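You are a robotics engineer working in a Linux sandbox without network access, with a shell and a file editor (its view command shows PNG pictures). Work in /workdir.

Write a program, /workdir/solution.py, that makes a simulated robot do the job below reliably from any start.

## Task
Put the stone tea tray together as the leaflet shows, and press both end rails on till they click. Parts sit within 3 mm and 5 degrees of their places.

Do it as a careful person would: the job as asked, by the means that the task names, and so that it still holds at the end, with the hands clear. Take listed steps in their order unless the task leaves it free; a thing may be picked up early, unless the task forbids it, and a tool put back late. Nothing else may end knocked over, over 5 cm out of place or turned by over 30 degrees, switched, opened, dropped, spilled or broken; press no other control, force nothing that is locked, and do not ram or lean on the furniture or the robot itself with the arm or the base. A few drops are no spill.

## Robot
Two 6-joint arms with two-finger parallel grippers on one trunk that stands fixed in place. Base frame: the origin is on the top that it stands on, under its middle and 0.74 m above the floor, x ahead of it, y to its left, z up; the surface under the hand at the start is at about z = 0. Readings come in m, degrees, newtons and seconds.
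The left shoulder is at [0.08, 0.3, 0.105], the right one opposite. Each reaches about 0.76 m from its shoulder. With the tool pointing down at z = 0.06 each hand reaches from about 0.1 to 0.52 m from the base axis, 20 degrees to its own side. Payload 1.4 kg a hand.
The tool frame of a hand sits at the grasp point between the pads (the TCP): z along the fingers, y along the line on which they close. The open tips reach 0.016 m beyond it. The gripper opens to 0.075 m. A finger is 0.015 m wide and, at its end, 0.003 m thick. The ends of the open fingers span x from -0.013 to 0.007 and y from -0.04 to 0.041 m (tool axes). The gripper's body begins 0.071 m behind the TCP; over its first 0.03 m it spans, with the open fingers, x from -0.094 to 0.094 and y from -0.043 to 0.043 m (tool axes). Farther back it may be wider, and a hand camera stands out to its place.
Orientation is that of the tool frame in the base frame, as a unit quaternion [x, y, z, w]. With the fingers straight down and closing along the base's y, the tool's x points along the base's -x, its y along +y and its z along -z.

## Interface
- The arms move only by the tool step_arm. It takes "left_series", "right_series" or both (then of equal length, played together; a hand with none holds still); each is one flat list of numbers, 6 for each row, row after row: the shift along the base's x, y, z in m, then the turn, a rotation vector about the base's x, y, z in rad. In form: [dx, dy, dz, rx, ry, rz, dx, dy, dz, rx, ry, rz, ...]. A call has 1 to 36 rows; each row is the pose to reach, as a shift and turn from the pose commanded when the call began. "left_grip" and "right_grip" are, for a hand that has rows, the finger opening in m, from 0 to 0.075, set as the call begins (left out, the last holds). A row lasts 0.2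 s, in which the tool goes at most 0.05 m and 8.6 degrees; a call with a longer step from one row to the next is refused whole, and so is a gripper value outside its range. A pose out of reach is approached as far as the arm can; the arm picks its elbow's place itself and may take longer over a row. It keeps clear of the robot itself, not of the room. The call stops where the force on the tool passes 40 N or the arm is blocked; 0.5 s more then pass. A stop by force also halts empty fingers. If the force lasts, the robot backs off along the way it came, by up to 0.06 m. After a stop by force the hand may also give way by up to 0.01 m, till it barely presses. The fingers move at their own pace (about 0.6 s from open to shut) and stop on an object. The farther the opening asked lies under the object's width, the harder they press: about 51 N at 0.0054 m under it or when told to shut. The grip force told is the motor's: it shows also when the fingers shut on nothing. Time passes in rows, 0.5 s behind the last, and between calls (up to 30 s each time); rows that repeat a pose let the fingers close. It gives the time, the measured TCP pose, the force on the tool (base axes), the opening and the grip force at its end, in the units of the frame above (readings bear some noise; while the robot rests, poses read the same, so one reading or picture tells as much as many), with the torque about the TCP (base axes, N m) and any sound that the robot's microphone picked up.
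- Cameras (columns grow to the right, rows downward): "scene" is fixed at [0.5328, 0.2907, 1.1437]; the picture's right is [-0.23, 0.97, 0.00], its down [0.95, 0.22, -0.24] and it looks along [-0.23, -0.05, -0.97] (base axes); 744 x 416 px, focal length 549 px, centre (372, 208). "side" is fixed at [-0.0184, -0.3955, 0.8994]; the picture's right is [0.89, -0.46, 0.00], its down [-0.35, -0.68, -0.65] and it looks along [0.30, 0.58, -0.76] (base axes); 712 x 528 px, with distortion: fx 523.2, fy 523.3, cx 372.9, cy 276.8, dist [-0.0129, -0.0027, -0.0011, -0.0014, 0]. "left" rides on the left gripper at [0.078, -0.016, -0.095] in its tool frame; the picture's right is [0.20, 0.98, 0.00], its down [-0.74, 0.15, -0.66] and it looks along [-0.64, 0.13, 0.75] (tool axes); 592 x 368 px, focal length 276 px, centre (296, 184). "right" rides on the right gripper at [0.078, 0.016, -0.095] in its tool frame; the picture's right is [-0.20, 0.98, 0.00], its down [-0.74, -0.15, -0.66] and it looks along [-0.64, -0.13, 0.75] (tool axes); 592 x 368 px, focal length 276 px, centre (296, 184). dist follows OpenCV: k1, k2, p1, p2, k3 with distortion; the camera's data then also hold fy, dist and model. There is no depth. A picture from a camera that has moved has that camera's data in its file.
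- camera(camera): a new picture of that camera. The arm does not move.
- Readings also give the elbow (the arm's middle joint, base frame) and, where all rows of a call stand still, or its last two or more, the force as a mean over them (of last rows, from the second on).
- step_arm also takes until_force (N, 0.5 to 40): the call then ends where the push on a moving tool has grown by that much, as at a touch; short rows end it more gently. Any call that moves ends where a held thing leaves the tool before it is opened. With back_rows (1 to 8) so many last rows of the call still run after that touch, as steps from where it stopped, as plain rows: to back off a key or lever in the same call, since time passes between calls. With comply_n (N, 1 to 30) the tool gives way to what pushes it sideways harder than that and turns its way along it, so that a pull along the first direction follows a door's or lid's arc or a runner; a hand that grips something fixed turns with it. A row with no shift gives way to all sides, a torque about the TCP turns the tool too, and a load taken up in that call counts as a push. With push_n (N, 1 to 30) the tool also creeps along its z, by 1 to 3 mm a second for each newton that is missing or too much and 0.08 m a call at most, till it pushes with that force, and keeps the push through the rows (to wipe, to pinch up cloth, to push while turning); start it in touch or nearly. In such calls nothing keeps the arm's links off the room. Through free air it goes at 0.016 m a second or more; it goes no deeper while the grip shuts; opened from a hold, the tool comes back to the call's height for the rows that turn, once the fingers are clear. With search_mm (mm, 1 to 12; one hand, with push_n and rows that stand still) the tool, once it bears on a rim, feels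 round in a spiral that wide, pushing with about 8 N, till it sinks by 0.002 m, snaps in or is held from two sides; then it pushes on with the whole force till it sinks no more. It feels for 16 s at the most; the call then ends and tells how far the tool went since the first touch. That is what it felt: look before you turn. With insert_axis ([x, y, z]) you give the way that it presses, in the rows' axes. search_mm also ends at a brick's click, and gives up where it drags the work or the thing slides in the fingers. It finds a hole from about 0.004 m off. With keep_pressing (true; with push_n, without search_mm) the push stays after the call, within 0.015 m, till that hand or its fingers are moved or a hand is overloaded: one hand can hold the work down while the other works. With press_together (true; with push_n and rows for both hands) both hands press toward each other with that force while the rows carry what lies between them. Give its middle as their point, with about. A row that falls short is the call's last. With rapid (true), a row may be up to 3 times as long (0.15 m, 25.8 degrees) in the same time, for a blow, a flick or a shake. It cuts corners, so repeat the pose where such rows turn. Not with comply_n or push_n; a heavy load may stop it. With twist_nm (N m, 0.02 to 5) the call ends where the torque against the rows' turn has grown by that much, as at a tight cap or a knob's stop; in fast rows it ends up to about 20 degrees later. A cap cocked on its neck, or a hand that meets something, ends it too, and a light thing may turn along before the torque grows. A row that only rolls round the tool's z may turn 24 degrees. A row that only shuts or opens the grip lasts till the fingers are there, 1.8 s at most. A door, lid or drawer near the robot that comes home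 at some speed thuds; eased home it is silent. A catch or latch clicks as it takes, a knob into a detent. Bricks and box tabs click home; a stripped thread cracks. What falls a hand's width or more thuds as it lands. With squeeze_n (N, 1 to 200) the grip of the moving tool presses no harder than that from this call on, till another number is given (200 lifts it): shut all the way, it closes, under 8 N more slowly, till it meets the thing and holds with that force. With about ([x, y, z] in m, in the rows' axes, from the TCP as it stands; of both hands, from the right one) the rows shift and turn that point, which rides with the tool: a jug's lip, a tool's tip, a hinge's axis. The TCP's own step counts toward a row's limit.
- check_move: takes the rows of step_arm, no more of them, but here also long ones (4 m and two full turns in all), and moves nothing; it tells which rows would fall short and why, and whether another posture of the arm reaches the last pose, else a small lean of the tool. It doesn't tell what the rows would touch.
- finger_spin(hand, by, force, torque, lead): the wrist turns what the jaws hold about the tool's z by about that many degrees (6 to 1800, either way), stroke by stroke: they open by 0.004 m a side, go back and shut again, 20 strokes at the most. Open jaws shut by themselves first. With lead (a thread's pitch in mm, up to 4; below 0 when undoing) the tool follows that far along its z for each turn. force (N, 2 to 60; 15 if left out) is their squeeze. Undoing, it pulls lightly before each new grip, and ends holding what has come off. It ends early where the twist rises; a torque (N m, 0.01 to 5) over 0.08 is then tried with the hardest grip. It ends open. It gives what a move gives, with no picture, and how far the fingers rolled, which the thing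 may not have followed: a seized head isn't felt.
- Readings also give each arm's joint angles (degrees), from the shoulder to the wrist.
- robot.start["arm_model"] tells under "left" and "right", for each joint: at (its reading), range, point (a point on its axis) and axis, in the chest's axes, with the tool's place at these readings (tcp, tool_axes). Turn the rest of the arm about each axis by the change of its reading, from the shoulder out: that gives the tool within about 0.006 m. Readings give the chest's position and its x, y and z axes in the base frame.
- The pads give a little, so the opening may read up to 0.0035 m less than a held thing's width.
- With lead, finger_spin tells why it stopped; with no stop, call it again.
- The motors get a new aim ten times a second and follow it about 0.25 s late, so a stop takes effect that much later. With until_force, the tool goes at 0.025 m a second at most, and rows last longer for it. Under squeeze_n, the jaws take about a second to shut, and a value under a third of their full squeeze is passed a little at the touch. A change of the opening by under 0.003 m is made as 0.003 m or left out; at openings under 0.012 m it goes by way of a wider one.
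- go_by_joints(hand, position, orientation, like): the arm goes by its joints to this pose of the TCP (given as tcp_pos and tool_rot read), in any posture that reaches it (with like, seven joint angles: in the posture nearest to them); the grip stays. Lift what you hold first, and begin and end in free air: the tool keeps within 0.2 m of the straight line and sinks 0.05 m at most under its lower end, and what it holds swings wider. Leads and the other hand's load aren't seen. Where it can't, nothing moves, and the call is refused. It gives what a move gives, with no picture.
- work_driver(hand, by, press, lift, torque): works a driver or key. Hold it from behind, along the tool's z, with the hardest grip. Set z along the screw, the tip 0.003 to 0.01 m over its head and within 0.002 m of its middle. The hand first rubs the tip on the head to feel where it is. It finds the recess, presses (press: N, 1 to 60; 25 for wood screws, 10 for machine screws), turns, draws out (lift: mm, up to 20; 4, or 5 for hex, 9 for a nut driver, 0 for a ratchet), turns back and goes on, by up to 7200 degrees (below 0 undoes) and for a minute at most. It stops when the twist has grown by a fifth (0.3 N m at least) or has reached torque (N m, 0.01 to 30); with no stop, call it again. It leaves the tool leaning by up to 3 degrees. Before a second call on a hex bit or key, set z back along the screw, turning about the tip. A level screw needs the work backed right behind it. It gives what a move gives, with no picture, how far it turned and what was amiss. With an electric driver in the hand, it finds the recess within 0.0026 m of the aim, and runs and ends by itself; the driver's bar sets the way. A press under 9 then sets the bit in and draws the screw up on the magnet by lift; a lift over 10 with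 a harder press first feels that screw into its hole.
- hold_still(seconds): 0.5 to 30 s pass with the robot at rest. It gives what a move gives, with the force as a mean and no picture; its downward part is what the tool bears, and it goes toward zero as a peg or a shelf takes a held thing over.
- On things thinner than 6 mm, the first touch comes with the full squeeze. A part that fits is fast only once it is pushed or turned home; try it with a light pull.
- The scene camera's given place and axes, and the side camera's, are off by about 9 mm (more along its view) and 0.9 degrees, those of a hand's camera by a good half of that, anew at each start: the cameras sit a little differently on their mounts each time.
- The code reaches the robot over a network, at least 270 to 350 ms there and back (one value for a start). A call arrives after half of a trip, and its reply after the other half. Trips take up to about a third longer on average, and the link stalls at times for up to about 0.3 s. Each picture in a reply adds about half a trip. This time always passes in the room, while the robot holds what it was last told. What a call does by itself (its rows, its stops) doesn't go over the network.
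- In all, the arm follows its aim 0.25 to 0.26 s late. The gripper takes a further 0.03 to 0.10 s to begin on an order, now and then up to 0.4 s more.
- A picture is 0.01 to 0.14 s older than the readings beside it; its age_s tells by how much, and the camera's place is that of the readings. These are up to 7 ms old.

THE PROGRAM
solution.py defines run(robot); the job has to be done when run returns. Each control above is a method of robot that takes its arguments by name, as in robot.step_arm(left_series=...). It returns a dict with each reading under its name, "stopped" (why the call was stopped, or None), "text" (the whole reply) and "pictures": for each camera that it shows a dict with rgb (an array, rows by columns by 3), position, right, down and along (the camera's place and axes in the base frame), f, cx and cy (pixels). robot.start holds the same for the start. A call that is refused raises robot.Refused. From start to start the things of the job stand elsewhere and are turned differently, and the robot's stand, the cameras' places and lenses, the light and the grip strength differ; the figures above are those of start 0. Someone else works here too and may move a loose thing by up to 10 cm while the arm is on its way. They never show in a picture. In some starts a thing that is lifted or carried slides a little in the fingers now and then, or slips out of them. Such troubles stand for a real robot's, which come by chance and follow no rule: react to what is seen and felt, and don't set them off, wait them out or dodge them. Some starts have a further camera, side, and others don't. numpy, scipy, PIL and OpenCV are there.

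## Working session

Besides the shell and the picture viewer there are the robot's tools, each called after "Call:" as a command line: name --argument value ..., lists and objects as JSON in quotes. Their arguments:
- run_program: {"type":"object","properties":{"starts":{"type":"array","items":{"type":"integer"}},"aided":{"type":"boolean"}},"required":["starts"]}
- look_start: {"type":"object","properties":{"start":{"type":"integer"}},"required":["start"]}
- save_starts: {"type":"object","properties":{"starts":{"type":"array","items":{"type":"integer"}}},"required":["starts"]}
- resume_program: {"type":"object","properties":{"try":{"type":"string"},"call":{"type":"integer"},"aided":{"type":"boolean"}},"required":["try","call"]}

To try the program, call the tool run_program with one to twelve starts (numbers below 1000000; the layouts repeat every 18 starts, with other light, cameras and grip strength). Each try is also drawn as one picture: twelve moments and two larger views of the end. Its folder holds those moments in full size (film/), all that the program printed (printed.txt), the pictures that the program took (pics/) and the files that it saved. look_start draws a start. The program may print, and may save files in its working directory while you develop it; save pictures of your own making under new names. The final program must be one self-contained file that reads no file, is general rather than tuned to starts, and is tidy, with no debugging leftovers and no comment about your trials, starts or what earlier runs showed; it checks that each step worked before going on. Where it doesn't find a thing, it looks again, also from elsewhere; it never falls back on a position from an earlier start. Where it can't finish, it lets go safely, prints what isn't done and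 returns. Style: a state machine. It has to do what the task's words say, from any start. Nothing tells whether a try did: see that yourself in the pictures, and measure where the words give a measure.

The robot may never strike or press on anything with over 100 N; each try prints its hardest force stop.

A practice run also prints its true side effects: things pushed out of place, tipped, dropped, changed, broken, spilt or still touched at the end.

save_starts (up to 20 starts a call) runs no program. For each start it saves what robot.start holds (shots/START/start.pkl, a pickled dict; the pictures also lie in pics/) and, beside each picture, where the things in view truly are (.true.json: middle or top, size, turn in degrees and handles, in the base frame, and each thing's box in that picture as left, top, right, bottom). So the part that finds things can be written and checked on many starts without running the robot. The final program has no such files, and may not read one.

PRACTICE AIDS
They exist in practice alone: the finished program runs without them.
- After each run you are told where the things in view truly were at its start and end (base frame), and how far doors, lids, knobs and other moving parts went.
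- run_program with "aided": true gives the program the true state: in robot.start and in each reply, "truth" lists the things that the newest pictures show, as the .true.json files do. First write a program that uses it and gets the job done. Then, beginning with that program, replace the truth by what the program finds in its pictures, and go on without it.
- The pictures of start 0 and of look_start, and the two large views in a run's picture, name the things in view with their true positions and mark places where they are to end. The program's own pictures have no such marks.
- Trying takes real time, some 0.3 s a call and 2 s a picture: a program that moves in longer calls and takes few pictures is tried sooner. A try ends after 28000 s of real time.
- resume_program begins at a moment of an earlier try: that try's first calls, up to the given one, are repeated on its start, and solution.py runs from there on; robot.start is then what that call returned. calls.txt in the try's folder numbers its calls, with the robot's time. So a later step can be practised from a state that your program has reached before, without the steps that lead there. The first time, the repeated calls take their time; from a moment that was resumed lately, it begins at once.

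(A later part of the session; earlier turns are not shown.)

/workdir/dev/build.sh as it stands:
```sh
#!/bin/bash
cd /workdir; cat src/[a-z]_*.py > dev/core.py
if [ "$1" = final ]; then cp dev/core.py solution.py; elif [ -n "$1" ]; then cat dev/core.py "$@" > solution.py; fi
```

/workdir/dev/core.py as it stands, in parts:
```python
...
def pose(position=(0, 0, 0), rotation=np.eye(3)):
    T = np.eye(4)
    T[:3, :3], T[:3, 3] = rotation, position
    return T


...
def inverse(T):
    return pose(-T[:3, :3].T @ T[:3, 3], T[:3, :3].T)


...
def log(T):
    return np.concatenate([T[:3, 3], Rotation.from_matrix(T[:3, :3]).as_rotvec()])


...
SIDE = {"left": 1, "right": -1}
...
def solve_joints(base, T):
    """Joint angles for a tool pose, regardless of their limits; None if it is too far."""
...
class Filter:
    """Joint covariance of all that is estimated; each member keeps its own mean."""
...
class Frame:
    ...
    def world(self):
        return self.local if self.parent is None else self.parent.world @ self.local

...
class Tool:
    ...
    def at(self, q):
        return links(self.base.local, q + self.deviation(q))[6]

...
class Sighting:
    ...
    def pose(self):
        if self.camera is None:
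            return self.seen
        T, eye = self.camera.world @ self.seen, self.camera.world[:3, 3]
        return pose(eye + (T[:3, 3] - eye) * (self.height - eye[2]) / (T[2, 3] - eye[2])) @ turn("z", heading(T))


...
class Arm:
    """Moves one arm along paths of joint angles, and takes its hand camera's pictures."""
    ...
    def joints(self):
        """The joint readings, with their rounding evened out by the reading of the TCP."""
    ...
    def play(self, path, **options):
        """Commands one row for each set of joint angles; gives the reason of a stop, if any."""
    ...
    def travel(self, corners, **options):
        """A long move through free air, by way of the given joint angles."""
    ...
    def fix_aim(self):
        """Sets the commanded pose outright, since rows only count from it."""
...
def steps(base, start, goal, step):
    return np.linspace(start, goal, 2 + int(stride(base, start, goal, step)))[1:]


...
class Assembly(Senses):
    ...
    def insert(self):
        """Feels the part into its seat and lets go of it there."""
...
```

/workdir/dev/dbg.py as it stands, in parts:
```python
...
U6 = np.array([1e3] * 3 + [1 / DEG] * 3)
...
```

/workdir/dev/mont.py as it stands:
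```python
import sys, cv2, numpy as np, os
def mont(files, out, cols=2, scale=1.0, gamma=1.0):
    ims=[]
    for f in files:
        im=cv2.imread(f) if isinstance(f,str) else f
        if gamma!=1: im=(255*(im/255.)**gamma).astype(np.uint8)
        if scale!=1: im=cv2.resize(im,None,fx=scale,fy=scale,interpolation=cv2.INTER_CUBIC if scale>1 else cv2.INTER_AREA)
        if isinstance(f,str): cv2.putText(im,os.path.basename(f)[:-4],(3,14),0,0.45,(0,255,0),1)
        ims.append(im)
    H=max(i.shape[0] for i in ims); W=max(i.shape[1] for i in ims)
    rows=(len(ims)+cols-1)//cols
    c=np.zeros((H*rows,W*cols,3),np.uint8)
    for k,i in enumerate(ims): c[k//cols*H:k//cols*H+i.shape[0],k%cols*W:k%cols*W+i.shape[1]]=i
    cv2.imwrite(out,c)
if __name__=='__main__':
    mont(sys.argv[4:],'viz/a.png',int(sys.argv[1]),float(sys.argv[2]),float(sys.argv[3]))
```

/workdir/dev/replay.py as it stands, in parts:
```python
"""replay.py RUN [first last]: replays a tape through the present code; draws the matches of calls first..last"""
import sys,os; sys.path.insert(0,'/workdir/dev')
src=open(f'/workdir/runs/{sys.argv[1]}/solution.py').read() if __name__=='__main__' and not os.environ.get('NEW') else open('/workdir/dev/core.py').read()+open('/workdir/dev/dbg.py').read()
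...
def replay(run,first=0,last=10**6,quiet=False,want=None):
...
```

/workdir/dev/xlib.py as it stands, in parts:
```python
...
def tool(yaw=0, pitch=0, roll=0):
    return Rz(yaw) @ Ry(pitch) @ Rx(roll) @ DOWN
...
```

Call:
resume_program --try "020_start8" --call 134

```text
start 8: the program ran to its end; ended at 345 s after 29 calls; force stops 0; side effects: none; picture: runs/021_start8/film.png
truly, at the start (base frame, m): stone tea tray middle [0.405, 0.174, 0.027], turned -83.0 degrees; drip pan middle [0.387, 0.442, 0.01], turned 176.0 degrees; notched bearer middle [0.331, 0.56, 0.01], turned -91.0 degrees; notched bearer middle [0.368, 0.673, 0.01], turned -64.0 degrees; pale slat middle [0.384, -0.046, 0.007], turned 3.0 degrees; dark slat middle [0.396, -0.32, 0.007], turned 175.0 degrees; pale slat middle [0.366, -0.011, 0.007], turned 0.0 degrees; pale slat middle [0.372, -0.271, 0.007], turned 0.0 degrees; pale slat middle [0.289, -0.114, 0.007], turned 6.0 degrees; dark slat middle [0.563, -0.083, 0.007], turned 1.0 degrees; pale slat middle [0.428, -0.232, 0.007], turned -2.0 degrees; end rail middle [0.162, 0.476, 0.012], turned -16.0 degrees; end rail middle [0.164, 0.096, 0.015], turned 12.0 degrees; rail block middle [0.215, 0.295, 0.007], turned -90.0 degrees; tea tray leaflet middle [0.69, 0.228, 0.133], turned -88.0 degrees; rail block middle [0.164, 0.096, 0.007], turned -78.0 degrees
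truly, at the end (base frame, m): stone tea tray middle [0.405, 0.173, 0.027], turned -83.0 degrees; drip pan middle [0.405, 0.171, 0.018], turned 97.0 degrees; notched bearer middle [0.396, 0.243, 0.04], turned -83.0 degrees; notched bearer middle [0.414, 0.104, 0.04], turned -83.0 degrees; pale slat middle [0.384, -0.046, 0.007], turned 3.0 degrees; dark slat middle [0.396, -0.32, 0.007], turned 175.0 degrees; pale slat middle [0.479, 0.183, 0.048], turned -83.0 degrees; pale slat middle [0.372, -0.271, 0.007], turned 0.0 degrees; pale slat middle [0.289, -0.114, 0.007], turned 6.0 degrees; dark slat middle [0.564, -0.083, 0.007], turned 1.0 degrees; pale slat middle [0.428, -0.232, 0.007], turned -2.0 degrees; end rail middle [0.162, 0.476, 0.012], turned -16.0 degrees; end rail middle [0.164, 0.096, 0.015], turned 12.0 degrees; rail block middle [0.164, 0.096, 0.007], turned -78.0 degrees; tea tray leaflet middle [0.69, 0.228, 0.133], turned -88.0 degrees; rail block middle [0.215, 0.295, 0.007], turned -90.0 degrees
[-42.7  61.5  29.4  85.7  -2.3  47.8] err [-0.2 -1.1  1.3 -5.8 -0.1 -0. ] [-3.4, 2.3, -0.8] [-0.08, -0.13, 0.01] None | every row is in reach
[-0.2 -1.1  1.3 -5.9 -0.1 -0. ] [-2.2, 1.9, -2.0] [-0.13, -0.12, 0.0]
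[-42.7  55.   29.4  85.7  -2.3  47.8] err [-0.1  1.2 -0.  -5.8  0.   0. ] [-0.8, 0.3, -0.4] [-0.15, -0.15, 0.0] None | every row is in reach
[-42.7  48.   29.4  85.7  -2.3  47.8] err [-0.1  1.2 -0.3 -4.8  0.1 -0.1] [1.9, -1.4, 0.2] [-0.11, -0.1, -0.01] None | every row is in reach
[-42.7  48.   36.   85.7  -2.3  47.8] err [-0.   0.7  0.3 -3.2 -0.  -0.1] [0.3, -0.2, -1.5] [-0.07, -0.11, -0.02] None | every row is in reach
[-42.7  55.   36.   85.7  -2.3  47.8] err [-0.  -0.6 -0.3 -3.7 -0.  -0.1] [-0.1, -0.1, 0.5] [-0.08, -0.11, 0.03] None | every row is in reach
[-42.7  55.   32.   85.7  -2.3  47.8] err [-0.   0.2  0.2 -4.6 -0.  -0.1] [1.0, -0.2, -1.2] [-0.06, -0.09, -0.03] None | every row is in reach
[-42.7  58.   29.4  85.7  -2.3  47.8] err [-0.  -0.5  0.3 -6.  -0.  -0.1] [-2.6, 2.1, -1.4] [-0.16, -0.16, 0.0] None | every row is in reach
[-42.7  61.5  29.4  85.7  -2.3  47.8] err [-0.1 -0.  -1.1 -6.3  0.  -0.1] [0.0, -0.4, -0.1] [-0.17, -0.19, -0.01] None | every row is in reach
[-42.7  61.5  29.4  80.   -2.3  47.8] err [-0.   0.3 -0.3 -1.1 -0.   0. ] [-0.5, 0.6, -0.4] [-0.01, -0.07, 0.0] None | every row is in reach
[-42.7  61.5  29.4  70.   -2.3  47.8] err [-0.   0.2  1.  -0.5  0.1 -0. ] [-0.3, -0.6, -0.3] [0.02, -0.01, 0.03] None | every row is in reach
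[-42.7  61.5  25.   70.   -2.3  47.8] err [-0.1  0.9  0.1  0.2  0.1 -0. ] [2.0, -2.4, -0.2] [-0.01, 0.05, 0.01] None | every row is in reach
[-42.7  65.   20.   70.   -2.3  47.8] err [ 0.  -0.6  5.6 -0.   0.1 -0. ] [-8.6, 7.8, -1.8] [0.06, 0.02, 0.0] None | every row is in reach
[-42.7  65.   20.   80.   -2.3  47.8] err [-0.  -1.6  3.9 -4.6 -0.   0. ] [-4.2, 3.5, -1.7] [-0.13, -0.1, 0.01] None | every row is in reach
```

```bash
cd /workdir && cat > /tmp/x4.py <<'E'

np.set_printoptions(precision=1,suppress=True,linewidth=200)
def run(robot):
    for hand in ('left','right'):
        arm=Arm(robot,Filter(),hand); s=SIDE[hand]
        arm.travel([np.array([0,15,70,80,0,0.]),np.array([70*s,15,70,80,0,0.])])
        for q6 in (-90,-45,0,45,90):
            txt=''
            for q3 in (70,50,40,32,27):
                e=[]
                for q4 in (72,80,86):
                    q=np.array([70*s,38-0.3*(q3-27),q3,q4,0,q6])
                    arm.play([*steps(arm.base,arm.aim,q,0.02),q,q]); e.append(arm.joints()[3]-q4)
                txt+=' %d:%s'%(q3,np.array(e))
            print(hand,q6,txt)
        arm.travel([np.array([70*s,15,70,80,0,0.])])
E
dev/build.sh /tmp/x4.py
```

```text
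(no output)
```

Call:
run_program --starts '[8,0]'

```text
start 8: the program ran to its end; ended at 345 s after 156 calls; force stops 0; side effects: none; picture: runs/022_start8/film.png
truly, at the start (base frame, m): stone tea tray middle [0.405, 0.174, 0.027], turned -83.0 degrees; drip pan middle [0.387, 0.442, 0.01], turned 176.0 degrees; notched bearer middle [0.331, 0.56, 0.01], turned -91.0 degrees; notched bearer middle [0.368, 0.673, 0.01], turned -64.0 degrees; pale slat middle [0.384, -0.046, 0.007], turned 3.0 degrees; dark slat middle [0.396, -0.32, 0.007], turned 175.0 degrees; pale slat middle [0.366, -0.011, 0.007], turned 0.0 degrees; pale slat middle [0.372, -0.271, 0.007], turned 0.0 degrees; pale slat middle [0.289, -0.114, 0.007], turned 6.0 degrees; dark slat middle [0.563, -0.083, 0.007], turned 1.0 degrees; pale slat middle [0.428, -0.232, 0.007], turned -2.0 degrees; end rail middle [0.162, 0.476, 0.012], turned -16.0 degrees; end rail middle [0.164, 0.096, 0.015], turned 12.0 degrees; rail block middle [0.215, 0.295, 0.007], turned -90.0 degrees; tea tray leaflet middle [0.69, 0.228, 0.133], turned -88.0 degrees; rail block middle [0.164, 0.096, 0.007], turned -78.0 degrees
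truly, at the end (base frame, m): stone tea tray middle [0.405, 0.174, 0.027], turned -83.0 degrees; drip pan middle [0.387, 0.442, 0.01], turned 176.0 degrees; notched bearer middle [0.331, 0.56, 0.01], turned -91.0 degrees; notched bearer middle [0.368, 0.673, 0.01], turned -64.0 degrees; pale slat middle [0.384, -0.046, 0.007], turned 3.0 degrees; dark slat middle [0.396, -0.32, 0.007], turned 175.0 degrees; pale slat middle [0.366, -0.011, 0.007], turned 0.0 degrees; pale slat middle [0.372, -0.271, 0.007], turned 0.0 degrees; pale slat middle [0.289, -0.114, 0.007], turned 6.0 degrees; dark slat middle [0.563, -0.083, 0.007], turned 1.0 degrees; pale slat middle [0.428, -0.232, 0.007], turned -2.0 degrees; end rail middle [0.162, 0.476, 0.012], turned -16.0 degrees; end rail middle [0.164, 0.096, 0.015], turned 12.0 degrees; green tea caddy middle [0.27, -0.67, 0.017], turned -90.0 degrees; yellow tea caddy middle [0.37, -0.67, 0.017], turned -90.0 degrees; cup tier middle [0.26, -0.85, 0.026], turned -93.0 degrees
left -90  70:[-0.1 -0.5  0.1] 50:[ 0.3 -0.8 -0.1] 40:[ 0.9 -0.1 -0. ] 32:[ 0.9  0.2 -0.5] 27:[ 0.3 -1.   0.9]
left -45  70:[ 0.7 -0.  -0.2] 50:[ 0.3  0.1 -0.2] 40:[ 0.5 -0.3  0.2] 32:[ 1.5  0.3 -0.4] 27:[ 1.2  1.1 -0.2]
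left 0  70:[ 0.1 -0.   0.1] 50:[0.4 0.2 0.3] 40:[ 0.9  0.7 -0.3] 32:[ 0.5  0.  -0.1] 27:[ 0.9  0.1 -0.3]
left 45  70:[ 0.4 -0.1 -0.3] 50:[ 0.2 -0.3 -0.4] 40:[ 0.3 -0.3 -0.4] 32:[ 0.6  0.3 -0.2] 27:[0.3 0.5 0.7]
left 90  70:[-0.4 -0.3 -0.1] 50:[ 0.5 -0.4 -0. ] 40:[ 0.6 -0.3  0. ] 32:[ 1.  -0.   0.3] 27:[ 0.1 -0.3 -0.1]
right -90  70:[ 0.2  0.3 -0. ] 50:[ 0.5 -0.1 -0.4] 40:[-0.3 -0.3 -0.4] 32:[ 0.3 -0.7 -0.4] 27:[ 1.1  0.8 -0.3]
right -45  70:[ 0.1  0.1 -0. ] 50:[ 0.8 -0.4 -0.4] 40:[ 0.3 -0.6 -0.4] 32:[ 0.7 -0.3 -0.4] 27:[ 0.9  0.2 -0.6]
right 0  70:[-0.1  0.2 -0.4] 50:[ 0.3 -0.2 -0.4] 40:[ 0.3 -0.4 -0.4] 32:[ 0.7 -0.4 -0.4] 27:[ 1.5 -0.4 -0.3]
right 45  70:[ 0.1  0.  -0. ] 50:[ 0.5 -0.3 -0.4] 40:[ 0.6  0.3 -0.5] 32:[ 0.2 -0.1 -0.5] 27:[-0.2 -0.4 -0.4]
right 90  70:[ 0.2 -0.2 -0.3] 50:[ 0.4 -0.3 -0.4] 40:[ 0.4 -0.3 -0.5] 32:[ 0.4 -1.1 -0.6] 27:[ 0.3 -0.1 -0.3]

start 0: the program ran to its end; ended at 346 s after 156 calls; force stops 0; side effects: none; picture: runs/022_start0/film.png
truly, at the start (base frame, m): stone tea tray middle [0.372, 0.24, 0.027], turned -85.0 degrees; drip pan middle [0.33, 0.49, 0.01], turned 0.0 degrees; notched bearer middle [0.257, 0.62, 0.01], turned -90.0 degrees; notched bearer middle [0.407, 0.662, 0.01], turned -95.0 degrees; pale slat middle [0.371, -0.013, 0.007], turned -3.0 degrees; dark slat middle [0.249, -0.105, 0.007], turned 0.0 degrees; pale slat middle [0.342, 0.047, 0.007], turned -6.0 degrees; pale slat middle [0.44, -0.252, 0.007], turned 16.0 degrees; pale slat middle [0.311, -0.068, 0.007], turned 1.0 degrees; dark slat middle [0.339, -0.146, 0.007], turned 2.0 degrees; pale slat middle [0.336, -0.18, 0.007], turned 0.0 degrees; end rail middle [0.155, 0.388, 0.015], turned -6.0 degrees; end rail middle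 [0.141, 0.084, 0.015], turned 14.0 degrees; tea tray leaflet middle [0.615, 0.241, 0.133], turned -94.0 degrees; rail block middle [0.155, 0.388, 0.007], turned -96.0 degrees; rail block middle [0.141, 0.084, 0.007], turned -76.0 degrees
truly, at the end (base frame, m): stone tea tray middle [0.372, 0.24, 0.027], turned -85.0 degrees; drip pan middle [0.33, 0.49, 0.01], turned 0.0 degrees; notched bearer middle [0.257, 0.62, 0.01], turned -90.0 degrees; notched bearer middle [0.407, 0.662, 0.01], turned -95.0 degrees; pale slat middle [0.371, -0.013, 0.007], turned -3.0 degrees; dark slat middle [0.249, -0.105, 0.007], turned 0.0 degrees; pale slat middle [0.342, 0.047, 0.007], turned -6.0 degrees; pale slat middle [0.44, -0.252, 0.007], turned 16.0 degrees; pale slat middle [0.311, -0.068, 0.007], turned 1.0 degrees; dark slat middle [0.339, -0.146, 0.007], turned 2.0 degrees; pale slat middle [0.336, -0.18, 0.007], turned 0.0 degrees; end rail middle [0.155, 0.388, 0.015], turned -6.0 degrees; end rail middle [0.141, 0.084, 0.015], turned 14.0 degrees; green tea caddy middle [0.22, -0.62, 0.017], turned -90.0 degrees; yellow tea caddy middle [0.32, -0.62, 0.017], turned -90.0 degrees; cup tier middle [0.21, -0.8, 0.026], turned -93.0 degrees
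left -90  70:[ 0.4  0.3 -0.1] 50:[ 0.3 -0.1 -0.7] 40:[ 0.2 -0.2 -0.6] 32:[ 0.5 -0.   0.5] 27:[ 1.2 -0.1  0. ]
left -45  70:[ 0.2 -0.1  0.2] 50:[ 0.8  0.1 -0.6] 40:[ 0.7 -0.6 -0.6] 32:[0.3 0.6 0. ] 27:[2.5 0.1 0.3]
left 0  70:[ 0.3 -0.3 -0.1] 50:[ 0.6 -0.7  0.3] 40:[ 0.3 -0.2  0.2] 32:[ 0.3 -0.2  0.7] 27:[-0.9  0.7  0.3]
left 45  70:[ 0.2 -0.3 -0.5] 50:[ 0.3 -0.2 -0. ] 40:[1. 0. 1.] 32:[ 1.3 -0.3  0.2] 27:[ 1.4  0.4 -0.8]
left 90  70:[ 0. -0.  0.] 50:[ 0.3  0.  -0.1] 40:[-0.3 -0.1 -0.7] 32:[ 0.1  0.3 -0.5] 27:[ 1.6 -0.1 -1. ]
right -90  70:[ 0.2 -0.2 -0.3] 50:[ 1.  -0.4  0.2] 40:[ 0.8 -0.5  0.3] 32:[-0.1 -1.6 -0.3] 27:[ 1.1 -0.3  0.6]
right -45  70:[ 0.1  0.1 -0. ] 50:[ 0.6  0.4 -0.2] 40:[ 1.2  0.5 -0.1] 32:[ 0.3  0.3 -0.8] 27:[-0.6  0.8 -0.3]
right 0  70:[ 0.  -0.6 -0.1] 50:[ 0.7 -0.2  0.2] 40:[ 0.5  0.1 -0.6] 32:[0.3 0.4 0.2] 27:[1.5 0.7 0.3]
right 45  70:[ 0.5 -0.3 -0.6] 50:[ 0.5 -0.  -0.7] 40:[ 0.1 -0.4 -0.3] 32:[ 1.1 -0.4  1. ] 27:[ 0.4  0.3 -1.2]
right 90  70:[ 0.1 -0.4 -0.1] 50:[ 0.6 -0.2 -0.4] 40:[ 0.4  0.1 -0. ] 32:[ 1.3 -0.  -0.2] 27:[ 1.1  0.1 -0.6]
```

```bash
cd /workdir && cat > /tmp/x4.py <<'E'

np.set_printoptions(precision=1,suppress=True,linewidth=200)
def run(robot):
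    arm=Arm(robot,Filter(),'left'); arm.aim=np.array([-43.56,56.93,38.27,81.36,-2.34,48.17])
    def to(q,tag='',**k):
        q=np.array(q,float); arm.play([*steps(arm.base,arm.aim,q,0.02),q,q],**k); r=arm.reply
        print(tag,q,'err',arm.joints()-q,r['left_force'],r['left_ft_torque'],r['stopped'])
    to([-42.7,45,29.4,85.7,-2.3,47.8])
    to([-42.7,38,29.4,85.7,-2.3,47.8])
    to([-42.7,45,29.4,85.7,-2.3,0])
    to([-42.7,45,29.4,85.7,-2.3,-45])
    to([-42.7,45,29.4,85.7,-2.3,47.8])
    to([-42.7,45,29.4,85.7,-2.3,47.8],'open',left_grip=0.075)
    to([-42.7,45,29.4,70,-2.3,47.8])
    to([-42.7,45,29.4,85.7,-2.3,47.8])
    to([-60,45,29.4,85.7,-2.3,47.8])
    to([-42.7,45,29.4,85.7,-2.3,47.8])
    arm.fix_aim(); print('fixed',arm.joints()-arm.aim)
    to([-42.7,45,29.4,70,-2.3,47.8])
    to([-42.7,45,29.4,85.7,-2.3,47.8])
    to([-42.7,61.5,29.4,85.7,-2.3,47.8])
E
dev/build.sh /tmp/x4.py
```

```text
(no output)
```

Call:
resume_program --try "020_start8" --call 134

```text
start 8: the program ran to its end; ended at 343 s after 14 calls; force stops 0; side effects: none; picture: runs/023_start8/film.png
truly, at the start (base frame, m): stone tea tray middle [0.405, 0.174, 0.027], turned -83.0 degrees; drip pan middle [0.387, 0.442, 0.01], turned 176.0 degrees; notched bearer middle [0.331, 0.56, 0.01], turned -91.0 degrees; notched bearer middle [0.368, 0.673, 0.01], turned -64.0 degrees; pale slat middle [0.384, -0.046, 0.007], turned 3.0 degrees; dark slat middle [0.396, -0.32, 0.007], turned 175.0 degrees; pale slat middle [0.366, -0.011, 0.007], turned 0.0 degrees; pale slat middle [0.372, -0.271, 0.007], turned 0.0 degrees; pale slat middle [0.289, -0.114, 0.007], turned 6.0 degrees; dark slat middle [0.563, -0.083, 0.007], turned 1.0 degrees; pale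 slat middle [0.428, -0.232, 0.007], turned -2.0 degrees; end rail middle [0.162, 0.476, 0.012], turned -16.0 degrees; end rail middle [0.164, 0.096, 0.015], turned 12.0 degrees; rail block middle [0.215, 0.295, 0.007], turned -90.0 degrees; tea tray leaflet middle [0.69, 0.228, 0.133], turned -88.0 degrees; rail block middle [0.164, 0.096, 0.007], turned -78.0 degrees
truly, at the end (base frame, m): stone tea tray middle [0.405, 0.173, 0.027], turned -83.0 degrees; drip pan middle [0.405, 0.171, 0.018], turned 97.0 degrees; notched bearer middle [0.396, 0.243, 0.04], turned -83.0 degrees; notched bearer middle [0.414, 0.104, 0.04], turned -83.0 degrees; pale slat middle [0.384, -0.046, 0.007], turned 3.0 degrees; dark slat middle [0.396, -0.32, 0.007], turned 175.0 degrees; pale slat middle [0.479, 0.183, 0.048], turned -83.0 degrees; pale slat middle [0.372, -0.271, 0.007], turned 0.0 degrees; pale slat middle [0.289, -0.114, 0.007], turned 6.0 degrees; dark slat middle [0.563, -0.083, 0.007], turned 1.0 degrees; pale slat middle [0.428, -0.232, 0.007], turned -2.0 degrees; end rail middle [0.162, 0.476, 0.012], turned -16.0 degrees; end rail middle [0.164, 0.096, 0.015], turned 12.0 degrees; rail block middle [0.164, 0.096, 0.007], turned -78.0 degrees; tea tray leaflet middle [0.69, 0.228, 0.133], turned -88.0 degrees; rail block middle [0.215, 0.295, 0.007], turned -90.0 degrees
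 [-42.7  45.   29.4  85.7  -2.3  47.8] err [-0.2  1.  -0.3 -4.7 -0.1  0.1] [-1.0, 0.0, -0.5] [-0.07, -0.13, 0.01] None
 [-42.7  38.   29.4  85.7  -2.3  47.8] err [-0.1  1.1 -1.  -4.1  0.  -0. ] [1.5, -1.3, -0.7] [-0.12, -0.09, -0.01] None
 [-42.7  45.   29.4  85.7  -2.3   0. ] err [-0.  -0.2 -0.2 -4.8 -0.1  0.2] [-2.2, 1.5, -1.0] [-0.14, -0.13, 0.01] None
 [-42.7  45.   29.4  85.7  -2.3 -45. ] err [-0.   0.3  1.1 -4.2 -0.   0.2] [1.8, -0.6, 0.3] [-0.1, -0.08, 0.03] None
 [-42.7  45.   29.4  85.7  -2.3  47.8] err [ 0.   0.9 -1.4 -4.8  0.  -0.3] [0.7, 0.8, -1.2] [-0.15, -0.17, 0.02] None
open [-42.7  45.   29.4  85.7  -2.3  47.8] err [-0.   0.9 -0.8 -4.8  0.1 -0.1] [-0.9, 1.6, -1.1] [-0.13, -0.14, 0.0] None
 [-42.7  45.   29.4  70.   -2.3  47.8] err [-0.   0.3 -0.4  0.4 -0.  -0. ] [1.7, -0.8, -0.1] [0.06, 0.03, -0.03] None
 [-42.7  45.   29.4  85.7  -2.3  47.8] err [-0.   0.8  0.6 -4.3 -0.1 -0.1] [2.1, -2.2, 1.0] [-0.09, -0.08, 0.0] None
 [-60.   45.   29.4  85.7  -2.3  47.8] err [ 0.3 -0.1 -1.2 -3.8 -0.   0.2] [0.0, -0.3, 0.1] [-0.13, -0.09, 0.0] None
 [-42.7  45.   29.4  85.7  -2.3  47.8] err [-0.3 -0.3  0.  -4.7  0.2 -0.2] [-1.3, 1.2, -1.5] [-0.1, -0.17, -0.01] None
fixed [-0.2 -0.3  0.  -4.7  0.2 -0.2]
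 [-42.7  45.   29.4  70.   -2.3  47.8] err [-0.2  1.3 -0.6  0.4  0.   0.1] [2.7, -2.4, 1.3] [0.02, 0.04, -0.01] None
 [-42.7  45.   29.4  85.7  -2.3  47.8] err [-0.2 -0.1  0.4 -4.6  0.  -0. ] [-1.4, 2.2, -0.9] [-0.12, -0.13, -0.02] None
 [-42.7  61.5  29.4  85.7  -2.3  47.8] err [-0.1 -0.3  0.1 -6.3 -0.1 -0. ] [-2.1, 2.2, -1.5] [-0.14, -0.17, -0.02] None
```

```bash
cd /workdir && cat > /tmp/x4.py <<'E'

np.set_printoptions(precision=1,suppress=True,linewidth=200)
def run(robot):
    arm=Arm(robot,Filter(),'left'); fresh=robot.start['time']<1
    if not fresh: arm.aim=np.array([-43.56,56.93,38.27,81.36,-2.34,48.17])
    def to(q,tag='',**k):
        q=np.array(q,float); arm.play([*steps(arm.base,arm.aim,q,0.02),q,q],**k); r=arm.reply
        if tag: print(tag,q,'err',arm.joints()-q,r['left_force'],r['left_ft_torque'],r['stopped'])
    if fresh:
        o=Arm(robot,Filter(),'right'); o.travel([np.array([-100,15,70,80,0,0.])])
        arm.travel([np.array([0,15,70,80,0,0.]),np.array([-42,15,70,80,0,0.])])
    to([-42.7,40,29.4,85.7,-2.3,47.8],'a')
    to([-42.7,40,29.4,85.7,0,47.8],'q5=0')
    to([-42.7,40,29.4,85.7,4,47.8],'q5=4')
    to([-42.7,40,29.4,85.7,-8,47.8],'q5=-8')
    to([-42.7,15,70,80,0,0.]); to([45,15,70,80,0,0.])
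    for q1 in (45,60,70,90):
        to([q1,40,29.4,85.7,-2.3,47.8],'q1')
    to([70,40,29.4,85.7,0,45],'q5=0')
E
dev/build.sh /tmp/x4.py
```

```text
(no output)
```

Call:
resume_program --try "020_start8" --call 134

```text
start 8: the program ran to its end; ended at 337 s after 11 calls; force stops 0; side effects: none; picture: runs/024_start8/film.png
truly, at the start (base frame, m): stone tea tray middle [0.405, 0.174, 0.027], turned -83.0 degrees; drip pan middle [0.387, 0.442, 0.01], turned 176.0 degrees; notched bearer middle [0.331, 0.56, 0.01], turned -91.0 degrees; notched bearer middle [0.368, 0.673, 0.01], turned -64.0 degrees; pale slat middle [0.384, -0.046, 0.007], turned 3.0 degrees; dark slat middle [0.396, -0.32, 0.007], turned 175.0 degrees; pale slat middle [0.366, -0.011, 0.007], turned 0.0 degrees; pale slat middle [0.372, -0.271, 0.007], turned 0.0 degrees; pale slat middle [0.289, -0.114, 0.007], turned 6.0 degrees; dark slat middle [0.563, -0.083, 0.007], turned 1.0 degrees; pale slat middle [0.428, -0.232, 0.007], turned -2.0 degrees; end rail middle [0.162, 0.476, 0.012], turned -16.0 degrees; end rail middle [0.164, 0.096, 0.015], turned 12.0 degrees; rail block middle [0.215, 0.295, 0.007], turned -90.0 degrees; tea tray leaflet middle [0.69, 0.228, 0.133], turned -88.0 degrees; rail block middle [0.164, 0.096, 0.007], turned -78.0 degrees
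truly, at the end (base frame, m): stone tea tray middle [0.405, 0.173, 0.027], turned -83.0 degrees; drip pan middle [0.405, 0.171, 0.018], turned 97.0 degrees; notched bearer middle [0.396, 0.243, 0.04], turned -83.0 degrees; notched bearer middle [0.414, 0.104, 0.04], turned -83.0 degrees; pale slat middle [0.384, -0.046, 0.007], turned 3.0 degrees; dark slat middle [0.396, -0.32, 0.007], turned 175.0 degrees; pale slat middle [0.479, 0.183, 0.048], turned -83.0 degrees; pale slat middle [0.372, -0.271, 0.007], turned 0.0 degrees; pale slat middle [0.289, -0.114, 0.007], turned 6.0 degrees; dark slat middle [0.563, -0.083, 0.007], turned 1.0 degrees; pale slat middle [0.428, -0.232, 0.007], turned -2.0 degrees; end rail middle [0.162, 0.476, 0.012], turned -16.0 degrees; end rail middle [0.164, 0.096, 0.015], turned 12.0 degrees
a [-42.7  40.   29.4  85.7  -2.3  47.8] err [-0.2  0.7  0.4 -4.  -0.1 -0. ] [-0.6, -0.3, -0.1] [-0.04, -0.09, 0.01] None
q5=0 [-42.7  40.   29.4  85.7   0.   47.8] err [-0.2  0.5 -0.8 -4.5 -0.  -0. ] [-1.1, 1.3, -3.1] [-0.15, -0.11, -0.02] None
q5=4 [-42.7  40.   29.4  85.7   4.   47.8] err [-0.1  0.4 -0.6 -4.  -0.5 -0.1] [0.3, -1.0, -0.2] [-0.08, -0.12, 0.0] None
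q5=-8 [-42.7  40.   29.4  85.7  -8.   47.8] err [-0.1  0.4 -1.5 -4.7  0.5 -0.1] [-1.6, 0.4, -1.2] [-0.11, -0.16, 0.02] None
q1 [45.  40.  29.4 85.7 -2.3 47.8] err [-0.1 -0.8  0.7 -0.7 -0.  -0.2] [-0.2, -0.9, -2.0] [0.06, 0.01, -0.01] None
q1 [60.  40.  29.4 85.7 -2.3 47.8] err [-0.3  0.1  1.1 -0.6  0.1 -0.1] [-0.3, 1.3, 1.4] [0.0, 0.03, -0.01] None
q1 [70.  40.  29.4 85.7 -2.3 47.8] err [-0.2  0.5  0.1 -0.   0.  -0.1] [0.5, 1.7, 0.1] [0.03, -0.01, 0.04] None
q1 [90.  40.  29.4 85.7 -2.3 47.8] err [-0.2  0.6 -0.4  0.3 -0.  -0.1] [-0.3, 0.4, 0.1] [-0.02, -0.04, 0.01] None
q5=0 [70.  40.  29.4 85.7  0.  45. ] err [ 0.2 -1.   1.6 -0.8 -0.3  0.1] [-0.3, -1.2, -0.7] [0.0, -0.01, 0.01] None
```

Call:
run_program --starts '[8]'

```text
start 8: the program ran to its end; ended at 47 s after 15 calls; force stops 0; side effects: none; picture: runs/025_start8/film.png
truly, at the start (base frame, m): stone tea tray middle [0.405, 0.174, 0.027], turned -83.0 degrees; drip pan middle [0.387, 0.442, 0.01], turned 176.0 degrees; notched bearer middle [0.331, 0.56, 0.01], turned -91.0 degrees; notched bearer middle [0.368, 0.673, 0.01], turned -64.0 degrees; pale slat middle [0.384, -0.046, 0.007], turned 3.0 degrees; dark slat middle [0.396, -0.32, 0.007], turned 175.0 degrees; pale slat middle [0.366, -0.011, 0.007], turned 0.0 degrees; pale slat middle [0.372, -0.271, 0.007], turned 0.0 degrees; pale slat middle [0.289, -0.114, 0.007], turned 6.0 degrees; dark slat middle [0.563, -0.083, 0.007], turned 1.0 degrees; pale slat middle [0.428, -0.232, 0.007], turned -2.0 degrees; end rail middle [0.162, 0.476, 0.012], turned -16.0 degrees; end rail middle [0.164, 0.096, 0.015], turned 12.0 degrees; rail block middle [0.215, 0.295, 0.007], turned -90.0 degrees; tea tray leaflet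 middle [0.69, 0.228, 0.133], turned -88.0 degrees; rail block middle [0.164, 0.096, 0.007], turned -78.0 degrees
truly, at the end (base frame, m): stone tea tray middle [0.405, 0.174, 0.027], turned -83.0 degrees; drip pan middle [0.387, 0.442, 0.01], turned 176.0 degrees; notched bearer middle [0.331, 0.56, 0.01], turned -91.0 degrees; notched bearer middle [0.368, 0.673, 0.01], turned -64.0 degrees; pale slat middle [0.384, -0.046, 0.007], turned 3.0 degrees; dark slat middle [0.396, -0.32, 0.007], turned 175.0 degrees; pale slat middle [0.366, -0.011, 0.007], turned 0.0 degrees; pale slat middle [0.372, -0.271, 0.007], turned 0.0 degrees; pale slat middle [0.289, -0.114, 0.007], turned 6.0 degrees; dark slat middle [0.563, -0.083, 0.007], turned 1.0 degrees; pale slat middle [0.428, -0.232, 0.007], turned -2.0 degrees; end rail middle [0.162, 0.476, 0.012], turned -16.0 degrees; end rail middle [0.164, 0.096, 0.015], turned 12.0 degrees; cup tier middle [0.26, -0.85, 0.026], turned -93.0 degrees; yellow tea caddy middle [0.37, -0.67, 0.017], turned -90.0 degrees
a [-42.7  40.   29.4  85.7  -2.3  47.8] err [ 0.2 -0.5  0.4 -4.2  0.2 -0.1] [-1.2, 1.3, -2.1] [-0.14, -0.12, -0.02] None
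q5=0 [-42.7  40.   29.4  85.7   0.   47.8] err [ 0.2 -0.4  0.8 -3.9 -0.4 -0.2] [-1.1, 1.0, -1.3] [-0.09, -0.12, 0.02] None
q5=4 [-42.7  40.   29.4  85.7   4.   47.8] err [ 0.2 -0.4 -0.  -4.1 -0.5 -0.1] [-0.5, 1.1, -2.0] [-0.11, -0.09, -0.03] None
q5=-8 [-42.7  40.   29.4  85.7  -8.   47.8] err [ 0.1 -0.7  0.8 -4.   0.5  0.1] [-0.9, 0.0, -0.7] [-0.12, -0.13, -0.02] None
q1 [45.  40.  29.4 85.7 -2.3 47.8] err [-0.1  0.3 -1.3 -0.9  0.1 -0.4] [-1.6, -1.2, -0.4] [0.06, -0.05, -0.01] None
q1 [60.  40.  29.4 85.7 -2.3 47.8] err [-0.3  0.9 -0.7  0.5  0.2  0. ] [-0.1, 0.5, -0.1] [-0.02, -0.01, 0.0] None
q1 [70.  40.  29.4 85.7 -2.3 47.8] err [-0.2  0.6  0.   0.2  0.3  0. ] [-0.2, -1.2, -0.2] [-0.02, 0.0, -0.01] None
q1 [90.  40.  29.4 85.7 -2.3 47.8] err [-0.1  0.6 -0.3  0.3  0.1  0.1] [-0.8, 1.2, -0.1] [-0.01, 0.04, 0.02] None
q5=0 [70.  40.  29.4 85.7  0.  45. ] err [ 0.2 -0.4  1.  -0.7 -0.1  0.3] [-1.0, -1.3, -1.0] [0.03, 0.0, 0.02] None
```

```bash
cd /workdir && cat > /tmp/q4.py <<'E'
import sys; sys.argv=['x',sys.argv[1]]; run=sys.argv[1]
sys.path.insert(0,'/workdir/dev')
import os; os.environ['NEW']='1'
from replay import *
for run,n in (('020_start8',136),('020_start0',91)):
    A,_=replay(run,0,n,True); arm=A.arms[0]
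    tr=[t for t in A.robot.truth if t['name'].split()[-1]==A.kind.name.split()[-1]]
    t=min(tr,key=lambda t:np.linalg.norm(t['centre']-A.part.world[:3,3])); off=np.append(t['centre'][:2]-A.part.world[:2,3],0)
    print(run,'off',off*1e3,'offsets',arm.tool.errors[0],'base',log(inverse(arm.base)@arm.tool.base.local)*U6)
    print(' read',arm.tool.q,'nominal of est',solve_joints(arm.base,arm.tool.world),'nominal of true',solve_joints(arm.base,pose(off)@arm.tool.world))
    T=arm.tool.at(arm.aim+arm.SAG); print(' goal',arm.aim,solve_joints(arm.base,T),solve_joints(arm.base,pose(off)@T))
E
time python3 /tmp/q4.py x
```

```text
020_start8 off [ 3.03 -1.8   0.  ] offsets [-0.46 -0.12  0.07  2.82  2.18 -1.61] base [ 1.76  0.53 -1.34 -0.05 -0.2  -0.  ]
 read [-42.77  61.58  27.87  78.96  -2.09  47.6 ] nominal of est None nominal of true None
 goal [-42.74  61.54  29.4   85.66  -2.26  47.78] [-43.13  62.45  28.91  88.65   0.04  46.03] None
Setback: the drip pan is not where it was seen.
020_start0 off [ 5.62 -1.19  0.  ] offsets [ 0.61  0.19 -0.02  1.99 -1.79  0.24] base [ 3.58  1.3  -1.33  0.17 -0.45  0.  ]
 read [ 45.79  61.5   28.77  83.65   2.   -52.11] nominal of est None nominal of true None
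 goal [ 45.6   61.2   29.03  87.24   2.09 -51.97] None None
real	0m12.296s
user	0m17.802s
sys	0m0.225s
```

```bash
cd /workdir && for f in $(grep -l "don't hold" runs/*/log.txt); do echo == $f; grep -B5 -A0 "don't hold" $f | cut -c1-170; done; grep -h "leaves\|left the\|thud\|slid" runs/*/log.txt | cut -c1-220 | head -30
```

```text
32 94    ! step_arm stopped in row 4 (left hand): the held thing left the tool; the commanded pose is now the measured one stopped in row 4 (left hand): the held thing left the tool; the commanded pose is now the measure
32 94 SETBACK the left arm was stopped: stopped in row 4 (left hand): the held thing left the tool; the commanded pose is now the measured one
127 262    ! step_arm stopped in row 6 (left hand): the held thing left the tool; the commanded pose is now the measured one stopped in row 6 (left hand): the held thing left the tool; the commanded pose is now the measu
127 262 SETBACK the left arm was stopped: stopped in row 6 (left hand): the held thing left the tool; the commanded pose is now the measured one
207 516    ! step_arm stopped in row 16 (right hand): the held thing left the tool; the commanded pose is now the measured one stopped in row 16 (right hand): the held thing left the tool; the commanded pose is now the m
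207 516 SETBACK the right arm was stopped: stopped in row 16 (right hand): the held thing left the tool; the commanded pose is now the measured one
65 149    ! step_arm stopped in row 6 (left hand): the held thing left the tool; the commanded pose is now the measured one stopped in row 6 (left hand): the held thing left the tool; the commanded pose is now the measur
65 149 SETBACK the left arm was stopped: stopped in row 6 (left hand): the held thing left the tool; the commanded pose is now the measured one
```

```bash
cd /workdir && for f in $(grep -l "held thing left" runs/*/log.txt); do echo == $f; grep -B5 -A1 "! step_arm stopped in row" $f | cut -c1-150; done; dev/sb 020_start7 12 170 | head -70
```

```text
== runs/016_start5/log.txt
28 88       glide [  0.7  -1.5 -17.8] miss [-0.2  0.5 -0.8] dq [-1.1  1.4  3.5 -4.9  0.5  1.4] err [ 0.08  0.2   0.15 -0.14  0.02 -0.34]
29 88     end rail OK q0.80/0.9/86 [-0.1 -0.5  0.2 -0.5 -0.   0. ] true-est [-1.9  7.1  0.  -0.8]
29 88 GRASP
31 92       glide [-0. -0. 25.] miss [-0.9 -0.3 -0.2] dq [ 0.  -1.5 -5.1  6.5 -0.  -0. ] err [-0.12 -0.61  0.27  0.06 -0.02  0.01]
31 92 ALIGN
32 94    ! step_arm stopped in row 4 (left hand): the held thing left the tool; the commanded pose is now the measured one stopped in row 4 (left hand
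32 94 SETBACK the left arm was stopped: stopped in row 4 (left hand): the held thing left the tool; the commanded pose is now the measured one
== runs/018_start7/log.txt
123 256       glide [  0.9   2.2 -19.5] miss [-0.3 -0.8 -0.3] dq [ 0.3  2.2  2.5 -4.5 -0.5 -0.1] err [-0.    0.03  0.1   0.12 -0.02 -0.19]
124 256     end rail OK q0.74/0.9/85 q0.72/0.9/86 [ 0.6 -0.  -0.  -0.4 -0.1  0. ] true-est [-1.1 -1.9 -0.7  0.1]
124 256 GRASP
126 260       glide [-0. -0. 25.] miss [-0.2 -1.1 -0.2] dq [-0.1 -1.9 -4.1  6.  -0.   0.1] err [-0.04 -0.09  0.11  0.19 -0.01  0.03]
126 260 ALIGN
127 262    ! step_arm stopped in row 6 (left hand): the held thing left the tool; the commanded pose is now the measured one stopped in row 6 (left ha
127 262 SETBACK the left arm was stopped: stopped in row 6 (left hand): the held thing left the tool; the commanded pose is now the measured one
== runs/020_start6/log.txt
203 508       glide [  0.3   0.7 -23.6] miss [-0.7 -0.6  0.3] dq [ 0.1  0.4  4.7 -5.  -0.  -0.2] err [-0.12 -0.11  0.13 -0.17 -0.02 -0.12]
204 508     pale slat OK q0.73/-/49 q0.72/-/50 [-0.  -0.1 -0.1  0.  -0.  -0. ] true-est [-3.5  1.8 -0.1  0.7]
204 508 GRASP
206 512       glide [-0.  0. 25.] miss [ 0.1 -0.3 -1.3] dq [ 0.  -0.5 -4.9  5.3  0.  -0. ] err [-0.03  0.42 -0.45  0.32  0.    0.03]
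206 512 ALIGN
207 516    ! step_arm stopped in row 16 (right hand): the held thing left the tool; the commanded pose is now the measured one stopped in row 16 (righ
207 516 SETBACK the right arm was stopped: stopped in row 16 (right hand): the held thing left the tool; the commanded pose is now the measured one
== runs/020_start7/log.txt
59 138     drip pan OK q0.95/0.9/71 [ 0.  -0.2 -0.1  0.   0.  -0. ] true-est [ 3.8  0.6 -0.1 -0.2]
61 142     drip pan OK q0.90/1.0/75 [-0.1  0.   0.5  0.  -0.1 -0.1] true-est [ 3.9  0.7 -0.4 -0.1]
62 145       glide [ -0.6  -0.3 -25.6] miss [-0.7 -0.   0.2] dq [-0.1  1.7  4.  -5.7  0.1  0.3] err [-0.01 -0.01  0.    0.2  -0.08 -0.18]
63 145     drip pan OK q0.86/0.9/70 [-0.5 -0.4 -0.2 -0.1 -0.   0. ] true-est [ 4.1  0.7 -0.4 -0.1]
63 145 GRASP
65 149    ! step_arm stopped in row 6 (left hand): the held thing left the tool; the commanded pose is now the measured one stopped in row 6 (left han
65 149       glide [-0.  0. 71.] miss [  1.8  -0.6 -41.6] dq [  0.   -3.4 -12.4  15.8   0.   -0. ] err [-0.02  1.77  7.38 -9.32  0.01  0.23]
48 120     drip pan OK q0.93/0.9/29 [ 0. -0. -0.  0. -0.  0.] true-est [ 5.5  1.7  0.2 -0.5]
48 120     stone tray OK q0.96/1.0/51 [ 0.1  0.1 -0.1  0.  -0.   0. ] true-est [-3.4 -1.6  1.1 -0.3]
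49 123       glide [ 2.5 -0.   3.3] miss [-3.  -0.7 -2.4] dq [-0.1 -0.3 -0.4  0.1  0.4 -0.2] err [-0.06  0.13  0.29  0.24 -0.48 -0.05]
50 123     drip pan OK q0.93/0.9/29 [ 0.  0. -0.  0.  0.  0.] true-est [ 4.6  2.1  1.2 -0.2]
50 123     stone tray OK q0.98/1.0/56 [ 0.1  0.5 -0.3  0.1 -0.   0. ] true-est [-3.4 -1.6  1.1 -0.2]
51 125       glide [2.6 0.8 2. ] miss [-1.5 -1.3 -1.8] dq [ 0.  -0.1 -0.3 -0.1  0.5  0. ] err [ 0.    0.14  0.18 -0.07 -0.54 -0.05]
52 127       glide [ 1.5  1.3 -6.2] miss [-1.9 -1.3  4. ] dq [ 0.   0.5  1.  -1.8  0.5  0.1] err [-0.21 -0.52 -0.35  1.   -0.27  0.06]
52 127    height -0.0 force [0.5, -0.8, 3.7]
55 132       glide [-0.  0. 30.] miss [-0.2  0.4 -0.1] dq [ 0.  -2.  -4.7  6.7 -0.  -0. ] err [ 0.06 -0.01 -0.01  0.07 -0.02  0.02]
55 132 INSPECT
57 135     stone tray OK q0.95/0.9/126 [-1.1 -0.4 -0.1 -0.   0.  -0.2] true-est [-3.1 -1.5  1.2 -0.2]
57 135     drip pan OK q0.96/1.0/71 [ 1.6 -1.7  0.   0.2  0.   0.1] true-est [ 3.8  0.5 -0.2 -0.3]
57 135 SETBACK the drip pan lies 2 mm off its seat
57 135 TAKE_AGAIN
57 135    plan drip pan left cost 0.5  lean 0 off 0 roll 0 at [364. 242.]
57 135 APPROACH
59 138     drip pan OK q0.95/0.9/71 [ 0.  -0.2 -0.1  0.   0.  -0. ] true-est [ 3.8  0.6 -0.1 -0.2]
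61 142     drip pan OK q0.90/1.0/75 [-0.1  0.   0.5  0.  -0.1 -0.1] true-est [ 3.9  0.7 -0.4 -0.1]
62 145       glide [ -0.6  -0.3 -25.6] miss [-0.7 -0.   0.2] dq [-0.1  1.7  4.  -5.7  0.1  0.3] err [-0.01 -0.01  0.    0.2  -0.08 -0.18]
63 145     drip pan OK q0.86/0.9/70 [-0.5 -0.4 -0.2 -0.1 -0.   0. ] true-est [ 4.1  0.7 -0.4 -0.1]
63 145 GRASP
65 149    ! step_arm stopped in row 6 (left hand): the held thing left the tool; the commanded pose is now the measured one stopped in row 6 (left hand): the held thing l
65 149       glide [-0.  0. 71.] miss [  1.8  -0.6 -41.6] dq [  0.   -3.4 -12.4  15.8   0.   -0. ] err [-0.02  1.77  7.38 -9.32  0.01  0.23]
65 149 SETBACK the left arm was stopped: stopped in row 6 (left hand): the held thing left the tool; the commanded pose is now the measured one
65 149 RECOVER
68 154       glide [-0.  0. 30.] miss [ 0.2 -0.1  1.8] dq [ 0.  -1.2 -5.5  6.7 -0.  -0. ] err [-0.01 -0.27 -0.1   0.05 -0.    0.02]
68 154 TAKE_STOCK
72 167     stone tray OK q0.91/0.9/354 [ 0.1 -0.  -0.2  0.  -0.   0. ] true-est [-3.2 -1.4  1.1 -0.2]
72 167    survey leaflet pale(333,0,5|118) pale(343,-62,176|118) pale(271,54,6|118) pale(380,-214,3|118) pale(320,-169,-1|118) bear(371,620,1|116) bear(408,733,124|116) d
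72 167 CHOOSE
72 167 SETBACK no drip pan is in sight
72 167 RECOVER
72 167 TAKE_STOCK
75 179     stone tray OK q0.91/0.9/354 [ 0.  -0.  -0.1  0.  -0.   0. ] true-est [-3.1 -1.3  1.1 -0.2]
75 179    survey leaflet pale(320,-168,-1|118) pale(330,0,5|118) pale(272,54,6|118) pale(380,-214,2|118) pale(343,-60,177|117) bear(371,620,1|116) bear(407,733,124|115) d
75 179 CHOOSE
75 179 SETBACK no drip pan is in sight
75 179 RECOVER
75 179 TAKE_STOCK
78 190     stone tray OK q0.91/0.8/354 [ 0. -0. -0.  0. -0.  0.] true-est [-3.1 -1.2  1.2 -0.2]
78 190    survey leaflet pale(343,-60,177|118) pale(333,0,5|118) pale(381,-213,3|118) pale(320,-168,-1|118) pale(274,54,7|118) bear(371,620,1|116) bear(408,733,124|115) d
78 190 CHOOSE
78 190 SETBACK no drip pan is in sight
78 190 RECOVER
78 190 TAKE_STOCK
79 190     stone tray OK q0.91/0.9/354 [ 0. -0. -0.  0.  0. -0.] true-est [-3.1 -1.2  1.2 -0.2]
79 190    survey leaflet pale(331,0,5|118) pale(382,-213,3|118) pale(320,-169,-1|118) pale(276,54,7|118) pale(343,-61,176|117) bear(407,733,124|116) bear(370,619,1|116) d
79 190 CHOOSE
79 190 SETBACK no drip pan is in sight
79 190 RECOVER
79 190 TAKE_STOCK
80 190     stone tray OK q0.91/0.9/354 [-0.  0. -0.  0.  0. -0.] true-est [-3.1 -1.1  1.1 -0.2]
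80 190    survey leaflet pale(272,54,6|118) pale(335,0,5|118) pale(344,-61,176|118) pale(319,-168,-1|118) pale(380,-213,3|118) bear(370,619,0|116) bear(408,733,124|116) d
80 190 CHOOSE
80 190 SETBACK no drip pan is in sight
```

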